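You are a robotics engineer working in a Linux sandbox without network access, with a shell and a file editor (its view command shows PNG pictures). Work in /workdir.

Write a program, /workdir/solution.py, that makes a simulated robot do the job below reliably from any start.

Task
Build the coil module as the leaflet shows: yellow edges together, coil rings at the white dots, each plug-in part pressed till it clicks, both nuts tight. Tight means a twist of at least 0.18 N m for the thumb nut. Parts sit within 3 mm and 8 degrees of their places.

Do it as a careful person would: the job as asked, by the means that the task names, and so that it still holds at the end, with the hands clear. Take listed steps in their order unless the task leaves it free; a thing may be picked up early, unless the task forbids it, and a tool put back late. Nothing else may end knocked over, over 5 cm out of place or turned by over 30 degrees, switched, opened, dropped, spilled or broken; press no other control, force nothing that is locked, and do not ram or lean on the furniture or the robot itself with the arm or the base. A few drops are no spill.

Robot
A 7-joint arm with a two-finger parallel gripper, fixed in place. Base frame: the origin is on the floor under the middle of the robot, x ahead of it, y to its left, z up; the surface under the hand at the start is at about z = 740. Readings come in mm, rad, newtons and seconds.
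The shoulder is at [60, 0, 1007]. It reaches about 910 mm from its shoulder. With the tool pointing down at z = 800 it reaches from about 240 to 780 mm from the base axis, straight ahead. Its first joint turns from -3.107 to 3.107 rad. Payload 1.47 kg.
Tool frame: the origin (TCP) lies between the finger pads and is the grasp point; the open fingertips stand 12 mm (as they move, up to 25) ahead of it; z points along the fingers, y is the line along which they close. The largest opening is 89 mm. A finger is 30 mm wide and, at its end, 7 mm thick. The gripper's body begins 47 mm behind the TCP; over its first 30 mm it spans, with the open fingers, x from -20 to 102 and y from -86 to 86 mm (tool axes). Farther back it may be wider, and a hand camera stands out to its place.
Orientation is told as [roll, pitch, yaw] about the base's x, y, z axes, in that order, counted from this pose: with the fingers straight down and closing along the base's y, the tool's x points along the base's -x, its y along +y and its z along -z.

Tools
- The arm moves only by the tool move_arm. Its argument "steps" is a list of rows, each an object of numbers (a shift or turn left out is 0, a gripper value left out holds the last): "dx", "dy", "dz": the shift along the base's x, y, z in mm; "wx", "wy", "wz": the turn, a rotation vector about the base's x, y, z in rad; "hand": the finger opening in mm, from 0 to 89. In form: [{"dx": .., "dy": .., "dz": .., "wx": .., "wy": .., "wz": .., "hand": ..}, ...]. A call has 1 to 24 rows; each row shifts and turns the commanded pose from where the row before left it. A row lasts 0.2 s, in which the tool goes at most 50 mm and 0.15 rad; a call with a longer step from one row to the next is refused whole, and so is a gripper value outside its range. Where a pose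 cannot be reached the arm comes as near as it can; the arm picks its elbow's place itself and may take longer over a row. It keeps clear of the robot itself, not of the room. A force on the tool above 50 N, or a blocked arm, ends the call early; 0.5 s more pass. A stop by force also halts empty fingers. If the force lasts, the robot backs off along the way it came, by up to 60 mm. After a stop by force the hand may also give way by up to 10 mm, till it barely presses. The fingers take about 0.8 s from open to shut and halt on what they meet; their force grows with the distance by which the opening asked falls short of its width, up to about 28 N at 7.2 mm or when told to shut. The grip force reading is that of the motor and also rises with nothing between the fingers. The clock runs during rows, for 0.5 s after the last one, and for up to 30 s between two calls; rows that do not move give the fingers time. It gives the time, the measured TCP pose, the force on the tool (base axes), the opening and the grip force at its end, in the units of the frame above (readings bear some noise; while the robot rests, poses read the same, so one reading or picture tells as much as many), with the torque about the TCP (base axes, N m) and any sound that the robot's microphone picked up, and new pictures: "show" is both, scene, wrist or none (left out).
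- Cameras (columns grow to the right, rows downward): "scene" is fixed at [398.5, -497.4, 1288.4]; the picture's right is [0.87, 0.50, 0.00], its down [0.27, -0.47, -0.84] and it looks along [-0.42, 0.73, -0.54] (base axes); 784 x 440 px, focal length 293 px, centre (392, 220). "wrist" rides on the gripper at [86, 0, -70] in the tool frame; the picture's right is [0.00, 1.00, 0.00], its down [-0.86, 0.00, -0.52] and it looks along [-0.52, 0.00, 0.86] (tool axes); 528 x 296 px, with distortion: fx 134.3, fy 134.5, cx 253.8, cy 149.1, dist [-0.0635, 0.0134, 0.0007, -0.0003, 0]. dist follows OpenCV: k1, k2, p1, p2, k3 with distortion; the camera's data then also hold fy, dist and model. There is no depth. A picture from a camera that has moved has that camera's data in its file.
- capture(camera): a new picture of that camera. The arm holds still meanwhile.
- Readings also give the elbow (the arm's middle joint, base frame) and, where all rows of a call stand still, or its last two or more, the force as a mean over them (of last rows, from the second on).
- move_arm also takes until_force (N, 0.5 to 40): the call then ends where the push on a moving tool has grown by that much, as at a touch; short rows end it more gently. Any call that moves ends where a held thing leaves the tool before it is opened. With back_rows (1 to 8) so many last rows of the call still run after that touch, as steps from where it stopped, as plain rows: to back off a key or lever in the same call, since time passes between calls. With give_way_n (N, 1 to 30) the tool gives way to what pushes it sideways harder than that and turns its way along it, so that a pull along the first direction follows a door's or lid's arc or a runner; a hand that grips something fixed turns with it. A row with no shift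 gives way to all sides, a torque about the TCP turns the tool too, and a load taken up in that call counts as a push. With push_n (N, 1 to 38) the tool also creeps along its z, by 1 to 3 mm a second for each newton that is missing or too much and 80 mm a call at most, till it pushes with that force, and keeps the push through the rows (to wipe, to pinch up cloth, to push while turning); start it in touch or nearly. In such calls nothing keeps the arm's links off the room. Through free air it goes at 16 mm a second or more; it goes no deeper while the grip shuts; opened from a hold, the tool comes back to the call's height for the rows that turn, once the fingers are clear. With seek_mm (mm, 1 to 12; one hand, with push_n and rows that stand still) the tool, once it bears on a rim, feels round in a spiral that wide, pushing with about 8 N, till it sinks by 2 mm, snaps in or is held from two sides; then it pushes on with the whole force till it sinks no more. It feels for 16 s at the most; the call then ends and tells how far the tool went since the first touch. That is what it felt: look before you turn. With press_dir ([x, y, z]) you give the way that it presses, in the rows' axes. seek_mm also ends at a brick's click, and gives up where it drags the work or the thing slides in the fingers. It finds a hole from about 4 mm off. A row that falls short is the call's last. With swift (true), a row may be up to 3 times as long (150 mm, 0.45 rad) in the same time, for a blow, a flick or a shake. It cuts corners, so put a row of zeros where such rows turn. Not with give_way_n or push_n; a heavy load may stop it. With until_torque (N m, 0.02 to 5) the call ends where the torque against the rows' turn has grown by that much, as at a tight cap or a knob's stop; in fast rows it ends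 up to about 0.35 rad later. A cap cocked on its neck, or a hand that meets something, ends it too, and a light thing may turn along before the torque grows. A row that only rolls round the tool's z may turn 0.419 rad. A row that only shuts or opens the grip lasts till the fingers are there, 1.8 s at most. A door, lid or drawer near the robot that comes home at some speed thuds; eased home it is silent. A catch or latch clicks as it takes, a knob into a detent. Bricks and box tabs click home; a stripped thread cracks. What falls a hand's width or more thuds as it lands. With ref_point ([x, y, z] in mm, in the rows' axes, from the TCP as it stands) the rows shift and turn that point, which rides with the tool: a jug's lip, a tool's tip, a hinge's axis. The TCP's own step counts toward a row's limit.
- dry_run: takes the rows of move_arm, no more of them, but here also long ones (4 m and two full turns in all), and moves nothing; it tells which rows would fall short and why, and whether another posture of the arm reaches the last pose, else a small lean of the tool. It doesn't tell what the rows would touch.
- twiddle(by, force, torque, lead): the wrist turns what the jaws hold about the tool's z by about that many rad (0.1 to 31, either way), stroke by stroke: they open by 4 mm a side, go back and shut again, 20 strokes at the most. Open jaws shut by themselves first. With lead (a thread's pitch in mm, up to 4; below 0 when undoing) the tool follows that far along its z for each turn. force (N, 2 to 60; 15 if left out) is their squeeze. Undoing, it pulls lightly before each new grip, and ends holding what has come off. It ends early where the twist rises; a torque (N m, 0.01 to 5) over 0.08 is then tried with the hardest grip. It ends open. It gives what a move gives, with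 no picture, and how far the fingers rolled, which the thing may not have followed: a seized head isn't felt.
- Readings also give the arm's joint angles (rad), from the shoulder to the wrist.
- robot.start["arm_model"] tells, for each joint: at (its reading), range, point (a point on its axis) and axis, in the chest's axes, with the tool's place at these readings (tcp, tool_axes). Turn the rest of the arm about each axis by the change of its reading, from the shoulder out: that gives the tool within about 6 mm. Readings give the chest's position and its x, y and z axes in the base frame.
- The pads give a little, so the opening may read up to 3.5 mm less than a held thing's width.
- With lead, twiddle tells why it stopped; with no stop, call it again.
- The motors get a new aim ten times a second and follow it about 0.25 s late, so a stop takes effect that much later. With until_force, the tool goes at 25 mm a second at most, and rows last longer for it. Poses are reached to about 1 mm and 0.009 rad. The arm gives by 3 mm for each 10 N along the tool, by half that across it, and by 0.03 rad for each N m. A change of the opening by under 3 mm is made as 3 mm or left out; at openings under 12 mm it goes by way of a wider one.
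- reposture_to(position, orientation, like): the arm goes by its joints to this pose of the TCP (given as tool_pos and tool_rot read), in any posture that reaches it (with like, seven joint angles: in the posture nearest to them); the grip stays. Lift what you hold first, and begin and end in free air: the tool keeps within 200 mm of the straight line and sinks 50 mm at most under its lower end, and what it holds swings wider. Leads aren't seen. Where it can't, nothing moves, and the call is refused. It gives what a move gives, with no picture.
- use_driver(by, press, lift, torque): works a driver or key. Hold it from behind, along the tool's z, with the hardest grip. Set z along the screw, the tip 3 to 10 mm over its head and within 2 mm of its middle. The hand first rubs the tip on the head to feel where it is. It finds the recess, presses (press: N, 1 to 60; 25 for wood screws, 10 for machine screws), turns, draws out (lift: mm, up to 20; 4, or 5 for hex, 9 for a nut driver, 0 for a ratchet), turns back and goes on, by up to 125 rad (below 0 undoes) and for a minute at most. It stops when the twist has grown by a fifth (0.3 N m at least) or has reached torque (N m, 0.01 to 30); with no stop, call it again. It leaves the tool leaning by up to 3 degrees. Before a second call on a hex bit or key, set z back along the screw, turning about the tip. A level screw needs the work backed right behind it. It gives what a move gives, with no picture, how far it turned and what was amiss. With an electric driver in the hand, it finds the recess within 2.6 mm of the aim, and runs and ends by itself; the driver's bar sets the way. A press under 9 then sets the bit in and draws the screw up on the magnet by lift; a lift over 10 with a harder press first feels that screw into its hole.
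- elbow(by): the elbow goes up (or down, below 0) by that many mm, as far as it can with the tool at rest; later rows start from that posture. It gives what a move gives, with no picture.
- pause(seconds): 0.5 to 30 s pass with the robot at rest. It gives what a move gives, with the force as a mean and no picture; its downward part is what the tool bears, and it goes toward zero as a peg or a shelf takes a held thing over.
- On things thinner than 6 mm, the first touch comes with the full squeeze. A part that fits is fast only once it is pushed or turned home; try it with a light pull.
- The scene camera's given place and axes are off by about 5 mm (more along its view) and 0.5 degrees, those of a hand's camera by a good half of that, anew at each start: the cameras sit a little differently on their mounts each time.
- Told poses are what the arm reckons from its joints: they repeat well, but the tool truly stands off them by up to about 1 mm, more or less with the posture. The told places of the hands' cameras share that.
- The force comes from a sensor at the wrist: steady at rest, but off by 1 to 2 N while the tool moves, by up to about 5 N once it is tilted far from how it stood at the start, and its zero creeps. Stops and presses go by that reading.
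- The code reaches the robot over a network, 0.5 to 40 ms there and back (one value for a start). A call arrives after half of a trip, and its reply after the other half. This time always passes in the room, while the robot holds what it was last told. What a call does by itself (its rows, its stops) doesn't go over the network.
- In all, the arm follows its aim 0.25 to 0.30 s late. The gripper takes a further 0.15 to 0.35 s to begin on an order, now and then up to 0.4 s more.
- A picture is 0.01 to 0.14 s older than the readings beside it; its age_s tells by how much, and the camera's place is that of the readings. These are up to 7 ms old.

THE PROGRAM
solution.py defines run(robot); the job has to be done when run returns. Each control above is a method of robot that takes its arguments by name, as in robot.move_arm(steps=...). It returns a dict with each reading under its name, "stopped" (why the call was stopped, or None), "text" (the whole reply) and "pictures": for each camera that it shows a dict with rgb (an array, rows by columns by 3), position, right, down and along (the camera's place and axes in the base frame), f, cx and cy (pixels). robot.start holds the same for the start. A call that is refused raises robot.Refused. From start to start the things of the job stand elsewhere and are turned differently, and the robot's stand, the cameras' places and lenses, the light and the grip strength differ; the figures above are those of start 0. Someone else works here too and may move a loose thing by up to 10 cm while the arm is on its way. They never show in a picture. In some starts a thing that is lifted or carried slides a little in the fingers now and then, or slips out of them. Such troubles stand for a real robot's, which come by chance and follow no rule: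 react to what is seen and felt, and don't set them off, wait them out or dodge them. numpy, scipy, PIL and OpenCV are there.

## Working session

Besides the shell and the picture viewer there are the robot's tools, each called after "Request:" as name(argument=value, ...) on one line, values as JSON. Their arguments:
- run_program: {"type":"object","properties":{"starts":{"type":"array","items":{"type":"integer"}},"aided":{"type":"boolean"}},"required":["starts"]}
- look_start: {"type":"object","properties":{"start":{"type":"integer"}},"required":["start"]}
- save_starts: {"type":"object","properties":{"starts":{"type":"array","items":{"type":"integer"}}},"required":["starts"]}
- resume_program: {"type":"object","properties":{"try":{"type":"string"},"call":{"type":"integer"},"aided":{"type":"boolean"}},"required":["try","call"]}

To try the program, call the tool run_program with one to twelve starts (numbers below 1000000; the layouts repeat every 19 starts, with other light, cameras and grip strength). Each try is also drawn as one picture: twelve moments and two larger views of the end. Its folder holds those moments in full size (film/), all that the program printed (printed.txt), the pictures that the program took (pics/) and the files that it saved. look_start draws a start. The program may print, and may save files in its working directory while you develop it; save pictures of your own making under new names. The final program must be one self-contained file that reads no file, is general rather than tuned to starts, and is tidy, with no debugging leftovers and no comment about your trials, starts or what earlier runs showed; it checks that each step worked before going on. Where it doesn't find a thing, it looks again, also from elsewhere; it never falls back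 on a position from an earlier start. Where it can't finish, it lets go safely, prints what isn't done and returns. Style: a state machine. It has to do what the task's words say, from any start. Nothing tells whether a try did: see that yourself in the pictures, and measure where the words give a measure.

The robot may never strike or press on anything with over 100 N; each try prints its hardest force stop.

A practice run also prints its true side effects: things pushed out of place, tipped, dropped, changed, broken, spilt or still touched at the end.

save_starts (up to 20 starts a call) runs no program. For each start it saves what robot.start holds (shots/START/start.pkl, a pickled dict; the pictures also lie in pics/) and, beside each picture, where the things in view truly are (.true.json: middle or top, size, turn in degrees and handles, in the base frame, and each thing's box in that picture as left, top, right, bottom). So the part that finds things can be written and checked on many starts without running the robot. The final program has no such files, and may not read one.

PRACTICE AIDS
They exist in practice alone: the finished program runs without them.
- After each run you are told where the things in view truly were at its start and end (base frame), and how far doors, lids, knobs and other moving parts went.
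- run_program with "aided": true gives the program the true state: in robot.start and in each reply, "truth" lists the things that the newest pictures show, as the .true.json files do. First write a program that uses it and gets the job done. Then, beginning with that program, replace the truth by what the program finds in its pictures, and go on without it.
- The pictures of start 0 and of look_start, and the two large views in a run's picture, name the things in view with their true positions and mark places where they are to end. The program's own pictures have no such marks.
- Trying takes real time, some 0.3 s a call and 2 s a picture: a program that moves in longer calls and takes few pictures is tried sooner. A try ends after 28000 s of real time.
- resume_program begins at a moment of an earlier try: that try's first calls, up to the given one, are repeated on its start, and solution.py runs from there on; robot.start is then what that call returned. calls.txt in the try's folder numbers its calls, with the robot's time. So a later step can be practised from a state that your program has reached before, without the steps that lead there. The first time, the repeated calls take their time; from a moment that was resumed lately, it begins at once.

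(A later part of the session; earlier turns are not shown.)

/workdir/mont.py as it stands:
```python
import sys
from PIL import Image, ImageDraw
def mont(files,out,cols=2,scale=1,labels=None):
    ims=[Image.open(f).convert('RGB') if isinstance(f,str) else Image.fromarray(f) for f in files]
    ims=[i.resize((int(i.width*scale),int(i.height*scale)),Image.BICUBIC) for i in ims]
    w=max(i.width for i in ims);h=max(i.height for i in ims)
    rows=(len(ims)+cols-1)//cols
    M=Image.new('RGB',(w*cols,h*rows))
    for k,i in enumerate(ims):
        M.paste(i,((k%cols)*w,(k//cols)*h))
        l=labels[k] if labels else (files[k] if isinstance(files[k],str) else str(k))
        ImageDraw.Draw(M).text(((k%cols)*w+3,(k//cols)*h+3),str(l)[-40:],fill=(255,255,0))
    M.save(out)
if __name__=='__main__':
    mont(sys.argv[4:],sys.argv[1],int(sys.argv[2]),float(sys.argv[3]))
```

View /workdir/runs/030_start34/film.png

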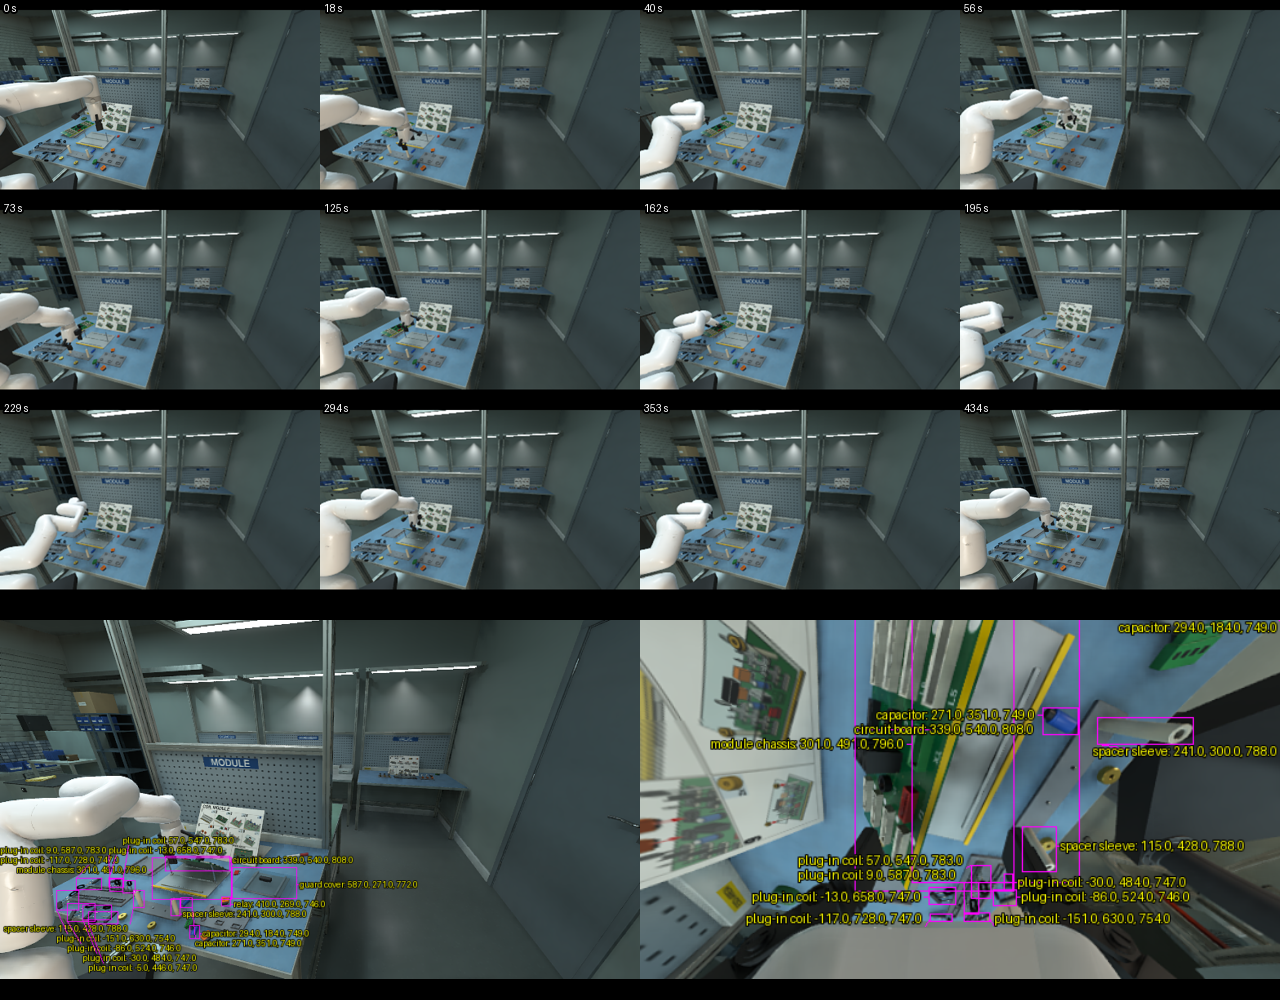

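View /workdir/runs/030_start20/film.png

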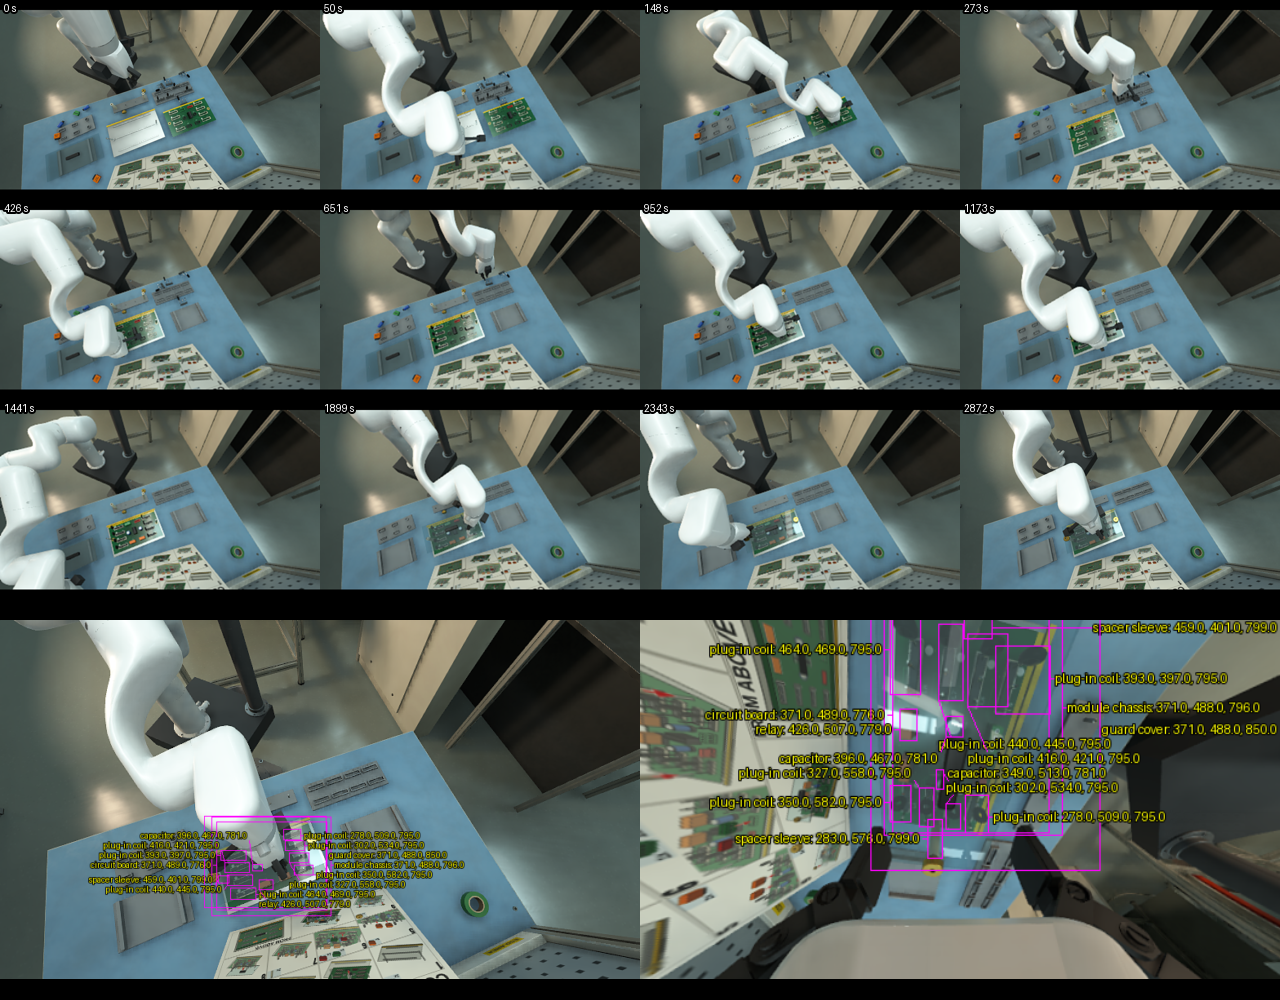

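```bash
cd /workdir; ls runs/030_start34 runs/030_start34/pics | head -30; ls runs/030_start34/pics | wc -l; sed -n 50,100p runs/030_start34/calls.txt | cut -c1-200
```

```text
runs/030_start34:
calls.txt
film
film.png
pics
printed.txt
solution.py

runs/030_start34/pics:
000_scene.json
000_scene.png
000_wrist.json
000_wrist.png
006_wrist.json
006_wrist.png
008_wrist.json
008_wrist.png
011_wrist.json
011_wrist.png
013_wrist.json
013_wrist.png
018_wrist.json
018_wrist.png
020_wrist.json
020_wrist.png
022_wrist.json
022_wrist.png
025_wrist.json
025_wrist.png
027_wrist.json
192
50 62.4 s move_arm
51 63.7 s reposture_to
52 64.7 s move_arm
53 65.6 s move_arm
54 65.6 s capture
55 67.7 s move_arm
56 67.7 s capture
57 69.6 s move_arm
58 69.6 s capture
59 71.4 s move_arm
60 72.8 s reposture_to
61 73.8 s move_arm
62 73.8 s capture
63 75.7 s move_arm
64 75.7 s capture
65 77.5 s move_arm
66 77.6 s capture
67 79.6 s move_arm
68 79.6 s capture
69 114.5 s move_arm
70 114.6 s capture
71 119.8 s move_arm
72 119.8 s capture
73 125.1 s move_arm
74 125.1 s capture
75 129.7 s move_arm
76 129.7 s capture
77 135.0 s move_arm
78 135.0 s capture
79 140.5 s move_arm
80 141.8 s reposture_to
81 142.7 s move_arm
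82 142.7 s capture
83 153.2 s move_arm
84 154.3 s move_arm
85 155.9 s reposture_to
86 157.7 s move_arm
87 158.8 s move_arm
88 158.8 s capture
89 160.0 s move_arm
90 162.3 s move_arm
91 165.1 s move_arm
92 166.3 s move_arm
93 171.2 s move_arm
94 172.3 s move_arm
95 173.6 s move_arm
96 174.8 s move_arm
97 177.3 s move_arm
98 177.3 s capture
99 182.6 s move_arm
100 182.6 s capture
```

```bash
cd /workdir; sed -n 101,125p runs/030_start34/calls.txt | tr '\n' ';'; echo; cat runs/030_start34/pics/098_wrist.json | head -c 900; echo; cat dev/mont.py; python - <<'EOF'
import glob,cv2,numpy as np
fs=sorted(glob.glob('runs/030_start34/pics/*_wrist.png'))
fs=[f for f in fs if 82<=int(f.split('/')[-1][:3])<=112][:9]
ims=[]
for f in fs:
    im=cv2.imread(f);cv2.putText(im,f.split('/')[-1][:3],(5,20),0,.7,(0,255,255),2);ims.append(im)
while len(ims)%3: ims.append(ims[0]*0)
cv2.imwrite('/tmp/m.png',np.vstack([np.hstack(ims[i:i+3]) for i in range(0,len(ims),3)]))
EOF
```

```text
101 188.0 s move_arm;102 188.0 s capture;103 195.2 s move_arm;104 195.2 s capture;105 197.1 s move_arm;106 197.2 s capture;107 199.0 s move_arm;108 199.0 s capture;109 201.0 s move_arm;110 201.0 s capture;111 203.1 s move_arm;112 204.5 s reposture_to;113 205.5 s move_arm;114 205.5 s capture;115 207.4 s move_arm;116 207.4 s capture;117 209.6 s move_arm;118 209.6 s capture;119 214.1 s move_arm;120 214.1 s capture;121 216.6 s move_arm;122 216.6 s capture;123 219.1 s move_arm;124 219.1 s capture;125 221.4 s move_arm;
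cat: runs/030_start34/pics/098_wrist.json: No such file or directory
cat: dev/mont.py: No such file or directory
```

View /tmp/m.png

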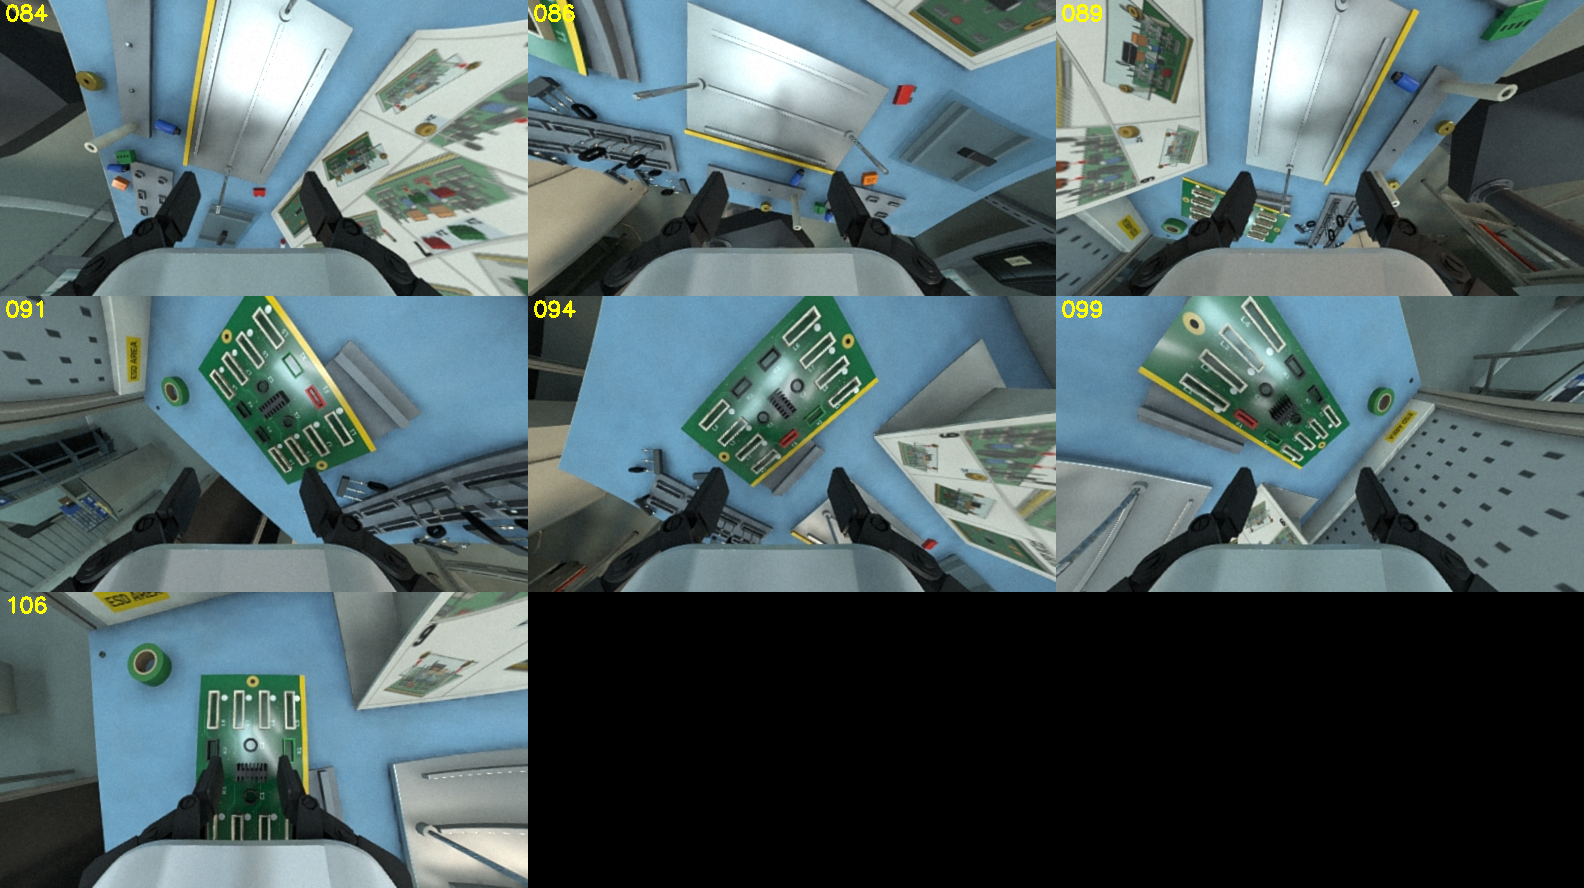

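```bash
cd /workdir; cat > /tmp/mm.py <<'EOF'
import glob,cv2,numpy as np,sys
run,a,n=sys.argv[1],int(sys.argv[2]),int(sys.argv[3])
fs=sorted(glob.glob('/workdir/runs/%s/pics/*_wrist.png'%run),key=lambda f:int(f.split('/')[-1].split('_')[0]))
fs=[f for f in fs if a<=int(f.split('/')[-1].split('_')[0])][:n]
ims=[]
for f in fs:
    im=cv2.imread(f);cv2.putText(im,f.split('/')[-1].split('_')[0],(5,20),0,.7,(0,255,255),2);ims.append(im)
while len(ims)%3: ims.append(ims[0]*0)
cv2.imwrite('/tmp/m.png',np.vstack([np.hstack(ims[i:i+3]) for i in range(0,len(ims),3)]))
EOF
python /tmp/mm.py 030_start34 107 3; cat runs/030_start34/pics/106_wrist.json | tr -d ' \n' | head -c 700; echo; ls runs/030_start34/pics | grep png | tr '\n' ' ' | sed 's/_wrist.png//g'; echo; ls runs/030_start20/pics | grep png | sed 's/_wrist.png//g' | sort -n | tail -150 | tr '\n' ' '; sed -n 1,60p src/g_search.py; sed -n 120,220p src/g_search.py
```

```text
{"position":[176.4,809.0,933.5],"right":[0.5911,-0.802,-0.0854],"down":[-0.8064,-0.5896,-0.0446],"along":[-0.0146,0.0953,-0.9953],"f":134.3,"cx":253.8,"cy":149.1,"fy":134.5,"dist":[-0.0635,0.0134,0.0007,-0.0003,0],"model":"radial","age_s":0.04}
000_scene.png 000 006 008 011 013 018 020 022 025 027 030 032 034 037 043 046 050 053 056 058 064 067 069 074 076 078 081 084 086 089 091 094 099 106 118 121 123 126 128 130 132 137 139 141 143 146 148 150 152 154 159 162 165 168 171 173 177 179 181 184 186 188 190 193 195 197 201 203 205 207 209 211 215 218 220 224 229 232 234 237 239 241 243 245 247 251 253 256 258 263 265 267 271 273 277 
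896 898 900 904 911 914 920 923 926 928 930 934 941 944 952 955 957 959 963 973 976 991 995 997 999 1004 1007 1015 1018 1029 1035 1038 1040 1043 1048 1058 1062 1071 1073 1075 1080 1089 1091 1093 1098 1109 1112 1119 1122 1124 1127 1130 1135 1137 1140 1143 1145 1148 1153 1163 1166 1191 1199 1202 1204 1206 1208 1211 1213 1215 1217 1219 1223 1225 1227 1229 1234 1237 1239 1242 1245 1247 1249 1251 1253 1255 1257 1259 1261 1264 1266 1268 1270 1272 1274 1276 1278 1280 1284 1286 1288 1294 1297 1300 1302 1304 1306 1308 1311 1314 1317 1321 1323 1325 1329 1331 1333 1335 1338 1340 1342 1345 1347 1349 1351 1353 1357 1359 1361 1363 1365 1367 1369 1371 1375 1378 1382 1386 1390 1392 1395 1397 1399 1401 1403 1405 1407 1409 1411 1413 # ---------------------------------------------------------------- finding things in pictures

# the paint by which a loose thing is spotted, and where on the thing that paint centres
MARKS = {"coil": ("black", (RING_X, 0, 52.5)), "capacitor": ("blue", (0, 0, 24)), "relay": ("orange", (0, 0, 21)),
         "terminal": ("green", (0, 0, 14)), "fuse": ("red", (0, 0, 19)), "nut": ("yellow", (0, 0, 9)),
         "sleeve": ("white", (0, 0, 38)), "cover": ("dark", (0, 0, 18)), "board": ("dark", (0, 0, 18)),
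         **{kind: ("grey", (0, 0, 10)) for kind in ("chassis", "rack", "tray", "holder", "board rest", "cover rest")},
         "leaflet foot": ("grey", (0, 0, 15))}
FREE, FLAT = np.ones(6), np.array([1.0, 1, 0, 0, 0, 1])


def tumbles(tilts, spins, step):
    """Rotations with the given tilts of a thing's z axis and spins about it, at all headings."""
    return Rotation.from_euler("ZXZ", lattice(np.arange(0, 360, step), tilts, spins), degrees=True).as_matrix()


UPRIGHT = tumbles([0], [0], 10)
ANY_WAY_UP = np.r_[UPRIGHT, tumbles([20, 45, 135, 180], np.arange(0, 360, 30), 30),
                   tumbles([70, 84, 96, 110], [0, 22, -22, 50, -50, 90, -90, 130, -130, 158, -158, 180], 12)]
ASKEW = Rotation.from_euler("ZXY", lattice(np.arange(0, 360, 6), *[np.arange(-30, 31, 10)] * 2), degrees=True).as_matrix()
ANY_AXIS = np.r_[tumbles([0, 180], [0], 360), tumbles([20, 40, 60, 75, 90, 105, 120, 140, 160], [0], 12)]


def nearness(views, points, mask="clear"):
    """For each view and point, how much the view has to say about it."""
    offsets = (points - view.eye.astype(points.dtype) for view in views)
    merits = np.array([sample(getattr(view, mask), view.project(points)) / np.sqrt(np.einsum("ij,ij->i", offset, offset))
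                       for view, offset in zip(views, offsets)])
    return merits * (merits > np.minimum(0.7 * merits.max(0), 1 / 370))


def rate(shape, frames, views, blur):
    """How well the shape at each of the frames explains the views."""
    merits = nearness(views, frames[:, :3, :3] @ shape.middle + frames[:, :3, 3], "within")
    total, weight = np.zeros(len(frames)), 0.25 * merits.max(0) + 1e-9
    for view, merit in zip(views, merits):
        chosen = np.nonzero(merit)[0]
        for part in (chosen[k:k + 1000] for k in range(0, len(chosen), 1000)):
            score, seen = view.agreement(shape, frames[part], blur)
            total[part] += score * seen * merit[part]
            weight[part] += seen * merit[part]
    return total / weight


def grounded(shape, frames, highest):
    """The frames, raised or lowered till the shape's foot is between the table and that height over it."""
    foot = (frames[:, 2, :3] @ shape.extremes.T).min(1) + frames[:, 2, 3] - TABLE_Z
    frames[:, 2, 3] += np.clip(foot, -0.5, highest) - foot
    return frames


def improve(kind, frame, views, freedom, scale=4.0, highest=20):
    """The best pose near a rough one, found by ever finer random trials."""
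    shape, random = SHAPES[kind], np.random.default_rng(1)
    spread = np.diag(np.repeat((scale, 1.3 * scale / shape.radius), 3) * freedom)
    for blur in (2, 2, 2, 0.8, 0.8, 0.8, 0.8):
        steps = np.r_[np.zeros((1, 6)), random.normal(size=(50 if freedom is FLAT else 130, 6)) @ spread]
        rotations = turns(steps[:, 3:]) @ frame[:3, :3]
        trials = poses(apply(frame, shape.middle) + steps[:, :3] - rotations @ shape.middle, rotations)
        scores = rate(shape, grounded(shape, trials, highest), views, blur)
        vote = ndimage.gaussian_filter(vote.reshape(self.size), 1.4, mode="constant", truncate=2.5)
        vote -= 1.3 * ndimage.uniform_filter(whole.reshape(self.size), 15, mode="constant")
        peaks = np.nonzero(((vote == ndimage.maximum_filter(vote, 5)) & (vote > 0.04)).ravel())[0]
        return self.points[peaks[np.argsort(-vote.ravel()[peaks])[:count]]].astype(float)


def spot(kind, patch, views, highest=20):
    """Likely poses of a thing whose marking paint is at the patch."""
    marks = MARKS[kind][1] + np.outer((-24, -12, 0, 12, 24) if kind == "sleeve" else [0], Z)
    attitudes = ANY_AXIS if kind in ROUND else ASKEW if kind in ("board", "cover") else ANY_WAY_UP
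    guesses = np.concatenate([poses(patch - attitudes @ mark, attitudes) for mark in marks])
    guesses = guesses[np.abs(grounded(SHAPES[kind], guesses.copy(), highest) - guesses)[:, 2, 3] < 8]
    found = best_guesses(kind, guesses, views, FREE, 4, highest)
    for level in (0, PLATE_TOP) if kind == "coil" else ():
        standing = poses(patch - UPRIGHT @ marks[0], UPRIGHT)
        if abs(standing[0, 2, 3] - TABLE_Z - level) < 16:
            standing[:, 2, 3] = TABLE_Z + level
            found += [Thing(kind, thing.frame, thing.score + 0.04) for thing in best_guesses(kind, standing, views, FLAT, 2)]
    return found


def fit(things, views, freedoms, others=(), reaches=(2.5, 2, 1.5, 1.2, 1.2), calibrate=False):
    """Sets the things' outlines on the pictures' edges, and with `calibrate` the camera on its mount."""
    camera = views[0].camera
    for reach in reaches:
        stiffness = [np.repeat((0.05, 0.05 * thing.shape.radius ** 2), 3) / (freedom ** 2 + 1e-12)
                     for thing, freedom in zip(things, freedoms)]
        normal = np.diag(np.concatenate(stiffness + [np.repeat((0.1, 1e4), 3) * (1 if calibrate else 1e12)]))
        pull = np.zeros(len(normal))
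        for index, thing in enumerate(things):
            slots = np.r_[6 * index:6 * index + 6, -6:0]
            for view in itertools.compress(views, nearness(views, thing.centre[None], "within")[:, 0]):
                edges = Edges(thing, view, reach, in_the_way(thing, view, others))
                on_mount = (-edges.rows(view.eye).reshape(-1, 3) @ view.told[:3, :3]).reshape(-1, 6)
                rows = np.c_[edges.rows(thing.centre), on_mount]
                normal[np.ix_(slots, slots)] += rows.T @ (rows * edges.weights[:, None])
                pull[slots] += rows.T @ (edges.weights * edges.misses)
        steps = 1.2 * np.linalg.solve(normal, pull).reshape(-1, 6)
        for thing, step in zip(things, steps):
            thing.frame = nudged(thing.frame @ pose(thing.shape.middle), step) @ pose(-thing.shape.middle)
        if calibrate:
            camera.mount = nudged(camera.mount, steps[-1])


def lay_flat(thing, views, others):
    """Lets a thing on the table rest on a face of its own, if the views allow that."""
    shape, hull = thing.shape, ConvexHull(thing.shape.extremes)
    normals = hull.equations[:, :3] @ thing.frame[:3, :3].T
    spans = hull.points[hull.simplices[:, 1:]] - hull.points[hull.simplices[:, :1]]
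    areas = np.linalg.norm(np.cross(spans[:, 0], spans[:, 1]), axis=1) * (normals[:, 2] < -0.98)
    frame = nudged(thing.frame @ pose(shape.middle), np.r_[0, 0, 0, np.cross(Z, normals[areas.argmax()])]) @ pose(-shape.middle)
    flat = Thing(thing.kind, grounded(shape, frame[None], 0)[0])
    if areas.any() and np.linalg.norm(flat.centre - thing.centre) < 2.5:
        fit([flat], views, [FLAT], others, (1.5, 1.2))
        scores = rate(shape, np.array([thing.frame, flat.frame]), views, 0.8)
        if scores[1] > scores[0] - 0.04:
            thing.frame = flat.frame


def in_the_way(thing, view, others):
    """Those of the other things that may hide some of the thing."""
    sight = view.eye - thing.centre
    result = []
    for other in others:
        offset = other.centre - thing.centre
        aside = offset - sight * np.clip(offset @ sight / (sight @ sight), 0, 1)
        if other is not thing and other.kind != "cover" and np.linalg.norm(aside) < thing.shape.radius + other.shape.radius:
            result.append(other)
    return result


def find_bench(views):
    """A frame at the middle of the bench's front edge, y to the back, and the bench's half width."""
    axis = np.arange(-1000, 1000, 6.0)
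    points = lattice(axis, axis, [TABLE_Z])
    table = np.max([sample(view.paints[0] & view.clear, view.project(points)) for view in views], 0) > 0.5
    table = ndimage.binary_opening(table.reshape(len(axis), -1), np.ones((4, 4)))
    labels = ndimage.label(ndimage.binary_closing(table, np.ones((17, 17))))[0]
    points = points[(labels == np.bincount(labels.ravel())[1:].argmax() + 1).ravel() & table.ravel()]
    angles = np.radians(np.arange(-180, 180, 0.5))
    depths = points[::3, :2] @ np.array([np.cos(angles), np.sin(angles)])
    fronts = np.percentile(depths, 0.3, axis=0)
    best = ((depths < fronts + 30).sum(0) * (fronts > 100)).argmax()
    frame = flat_pose(*(direction(angles[best]) * fronts[best])[:2], TABLE_Z, angles[best] - math.pi / 2)
    local = apply(inverse(frame), points)
    left, right = np.percentile(local[local[:, 1] < 250, 0], (0.3, 99.7))
    return frame @ pose(((left + right) / 2, 0, 0)), (right - left) / 2


def find_plate(kind, views, frame, half_width, half_depth, headings, known):
    """The likeliest pose of a big flat thing round the frame, off the known things."""
    paint, mark = MARKS[kind]
    level = 16 if kind in ("board", "cover") else 0
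    spots = apply(frame, lattice(np.arange(-half_width, half_width, 8), np.arange(-half_depth, half_depth, 8), [level]))
    spots = spots[votes(views, spots + mark[2] * Z, paint) > 0.4]
    for other, height in itertools.product(known, (5, 20)):
        spots = spots[other.distance(spots + (height - level) * Z) > 10]
    yaws = heading(frame[:3, 0]) + np.radians(headings)
    guesses = poses(np.repeat(spots, len(yaws), 0), np.tile(turns(np.outer(yaws, Z)), (len(spots), 1, 1)))
    found = best_guesses(kind, guesses, views, FREE if level else FLAT, 4)
    return next((thing for thing in found if all(other.distance(thing.centre[None]) > 5 for other in known)), None)
```

View /tmp/m.png

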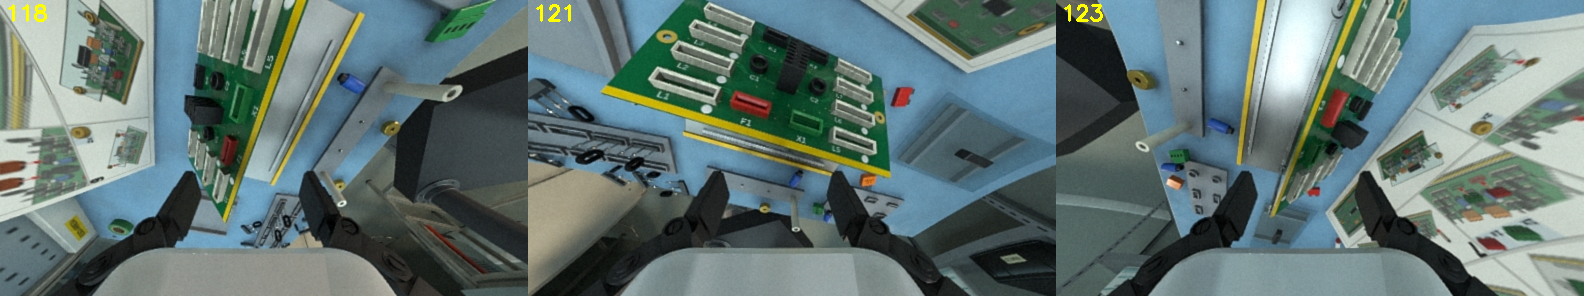

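```bash
cd /workdir; awk '$1>=960 && $1<=1150' runs/030_start20/calls.txt | sed 's/ s move_arm/m/; s/ s capture/C/; s/ s reposture_to/R/; s/ s twiddle/ TWIDDLE/' | tr '\n' ';'; python /tmp/mm.py 030_start20 1029 15
```

```text
960 1934.2 TWIDDLE;961 1934.9m;962 1936.1m;963 1936.1C;964 1937.2m;965 1941.6m;966 1942.5m;967 1944.0R;968 1945.0m;969 1945.0C;970 1949.6m;971 1950.5m;972 1950.6C;973 1955.2m;974 1955.2C;975 1956.0m;976 1960.5m;977 1960.6C;978 1967.6m;979 1972.9m;980 1975.7m;981 1977.0m;982 1977.0C;983 1978.0m;984 1978.7m;985 1980.3m;986 1981.6m;987 1982.8m;988 1988.3m;989 1993.7m;990 1996.0m;991 1997.0m;992 1997.0C;993 1998.1m;994 1999.6m;995 1999.7C;996 2000.8m;997 2001.5m;998 2002.3m;999 2003.7m;1000 2020.9m;1001 2021.8m;1002 2023.1m;1003 2024.0m;1004 2024.1C;1005 2025.6m;1006 2025.6C;1007 2027.2m;1008 2027.3C;1009 2028.7m;1010 2029.6m;1011 2030.8m;1012 2032.2m;1013 2032.3C;1014 2033.6m;1015 2034.4m;1016 2035.1m;1017 2036.4m;1018 2053.5m;1019 2054.3m;1020 2055.6m;1021 2056.5m;1022 2056.5C;1023 2058.1m;1024 2058.1C;1025 2059.7m;1026 2059.7C;1027 2061.1m;1028 2062.1m;1029 2063.3m;1030 2064.7m;1031 2064.8C;1032 2066.0m;1033 2066.7m;1034 2067.5m;1035 2068.7m;1036 2085.8m;1037 2086.6m;1038 2092.1m;1039 2097.5m;1040 2099.2m;1041 2100.2m;1042 2100.2C;1043 2102.0m;1044 2102.9m;1045 2103.0C;1046 2104.6m;1047 2105.7m;1048 2107.1m;1049 2108.2m;1050 2110.5m;1051 2110.5C;1052 2115.1m;1053 2116.1m;1054 2116.1C;1055 2120.7m;1056 2120.8C;1057 2121.6m;1058 2126.1m;1059 2126.2C;1060 2129.0m;1061 2131.0m;1062 2131.0C;1063 2136.4m;1064 2137.4m;1065 2138.8R;1066 2139.7m;1067 2139.8C;1068 2145.0m;1069 2145.0C;1070 2156.8m;1071 2157.8m;1072 2157.8C;1073 2162.4m;1074 2163.3m;1075 2163.4C;1076 2168.0m;1077 2168.0C;1078 2168.8m;1079 2173.4m;1080 2173.4C;1081 2181.1m;1082 2186.5m;1083 2189.8m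;1084 2191.2m;1085 2191.2C;1086 2192.2m;1087 2193.0m;1088 2194.7m;1089 2196.1m;1090 2197.2m;1091 2202.8m;1092 2208.1m;1093 2210.9m;1094 2211.9m;1095 2211.9C;1096 2213.0m;1097 2214.9m;1098 2214.9C;1099 2216.1m;1100 2218.3m;1101 2219.4m;1102 2220.2m;1103 2281.8 TWIDDLE;1104 2342.9 TWIDDLE;1105 2343.7m;1106 2405.6 TWIDDLE;1107 2462.9 TWIDDLE;1108 2464.9 TWIDDLE;1109 2467.0 TWIDDLE;1110 2469.1 TWIDDLE;1111 2470.4m;1112 2471.6m;1113 2472.3m;1114 2473.5m;1115 2479.2m;1116 2481.1m;1117 2482.1m;1118 2483.6R;1119 2484.5m;1120 2484.5C;1121 2490.7m;1122 2496.1m;1123 2500.1m;1124 2501.2m;1125 2502.5R;1126 2503.8R;1127 2504.9m;1128 2505.0C;1129 2511.6m;1130 2512.7m;1131 2512.7C;1132 2515.0m;1133 2515.0C;1134 2516.9m;1135 2516.9C;1136 2518.8m;1137 2518.8C;1138 2520.7m;1139 2521.6m;1140 2521.7C;1141 2523.7m;1142 2523.8C;1143 2525.6m;1144 2525.7C;1145 2530.2m;1146 2530.2C;1147 2532.3m;1148 2532.3C;1149 2533.2m;1150 2535.2m;
```

View /tmp/m.png

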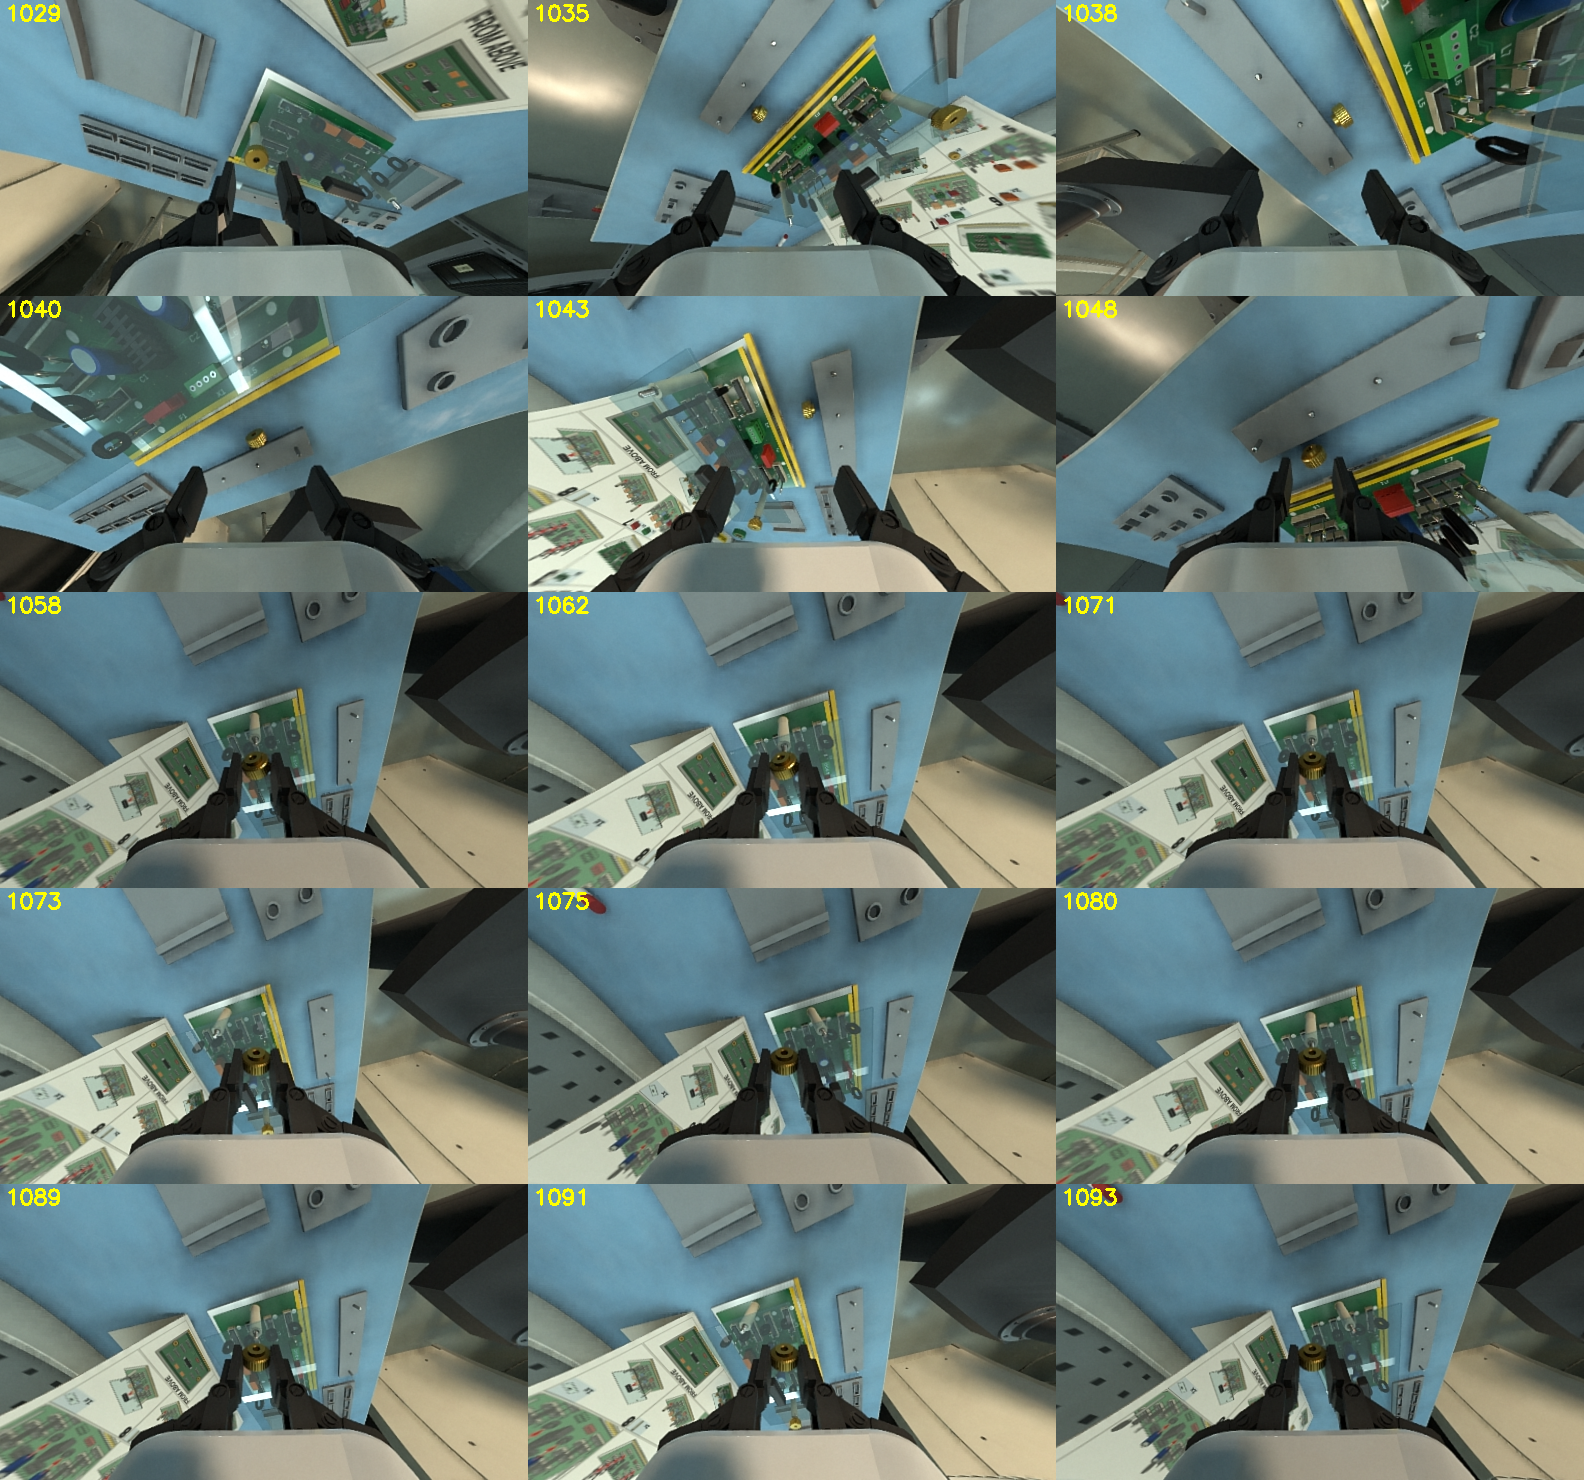

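```bash
cd /workdir; python - <<'EOF'
import cv2,numpy as np
def c(n,x,y,h=32,k=6):
    im=cv2.imread('runs/030_start20/pics/%03d_wrist.png'%n);im=cv2.copyMakeBorder(im,50,50,50,50,0)[y+50-h:y+50+h,x+50-h:x+50+h]
    im=cv2.resize(im,None,fx=k,fy=k,interpolation=cv2.INTER_CUBIC);cv2.putText(im,str(n),(5,20),0,.7,(0,255,255),2);return im
r1=[c(1035,231,114,16,12),c(1038,287,116,16,12),c(1040,257,142,16,12),c(1043,280,113,16,12)]
r2=[c(1048,257,158,16,12),c(1058,256,175),c(1071,256,175),c(1098,256,175)]
r3=[c(1015,256,175),c(1018,256,175),c(1163,256,175),c(1166,256,175)]
cv2.imwrite('/tmp/z.png',np.vstack([np.hstack(r) for r in (r1,r2,r3)]))
EOF
python /tmp/mm.py 030_start20 1109 18; sed -n 20,70p src/f_models.py | grep -n -i -A6 "nut"
```

```text
(no output)
```

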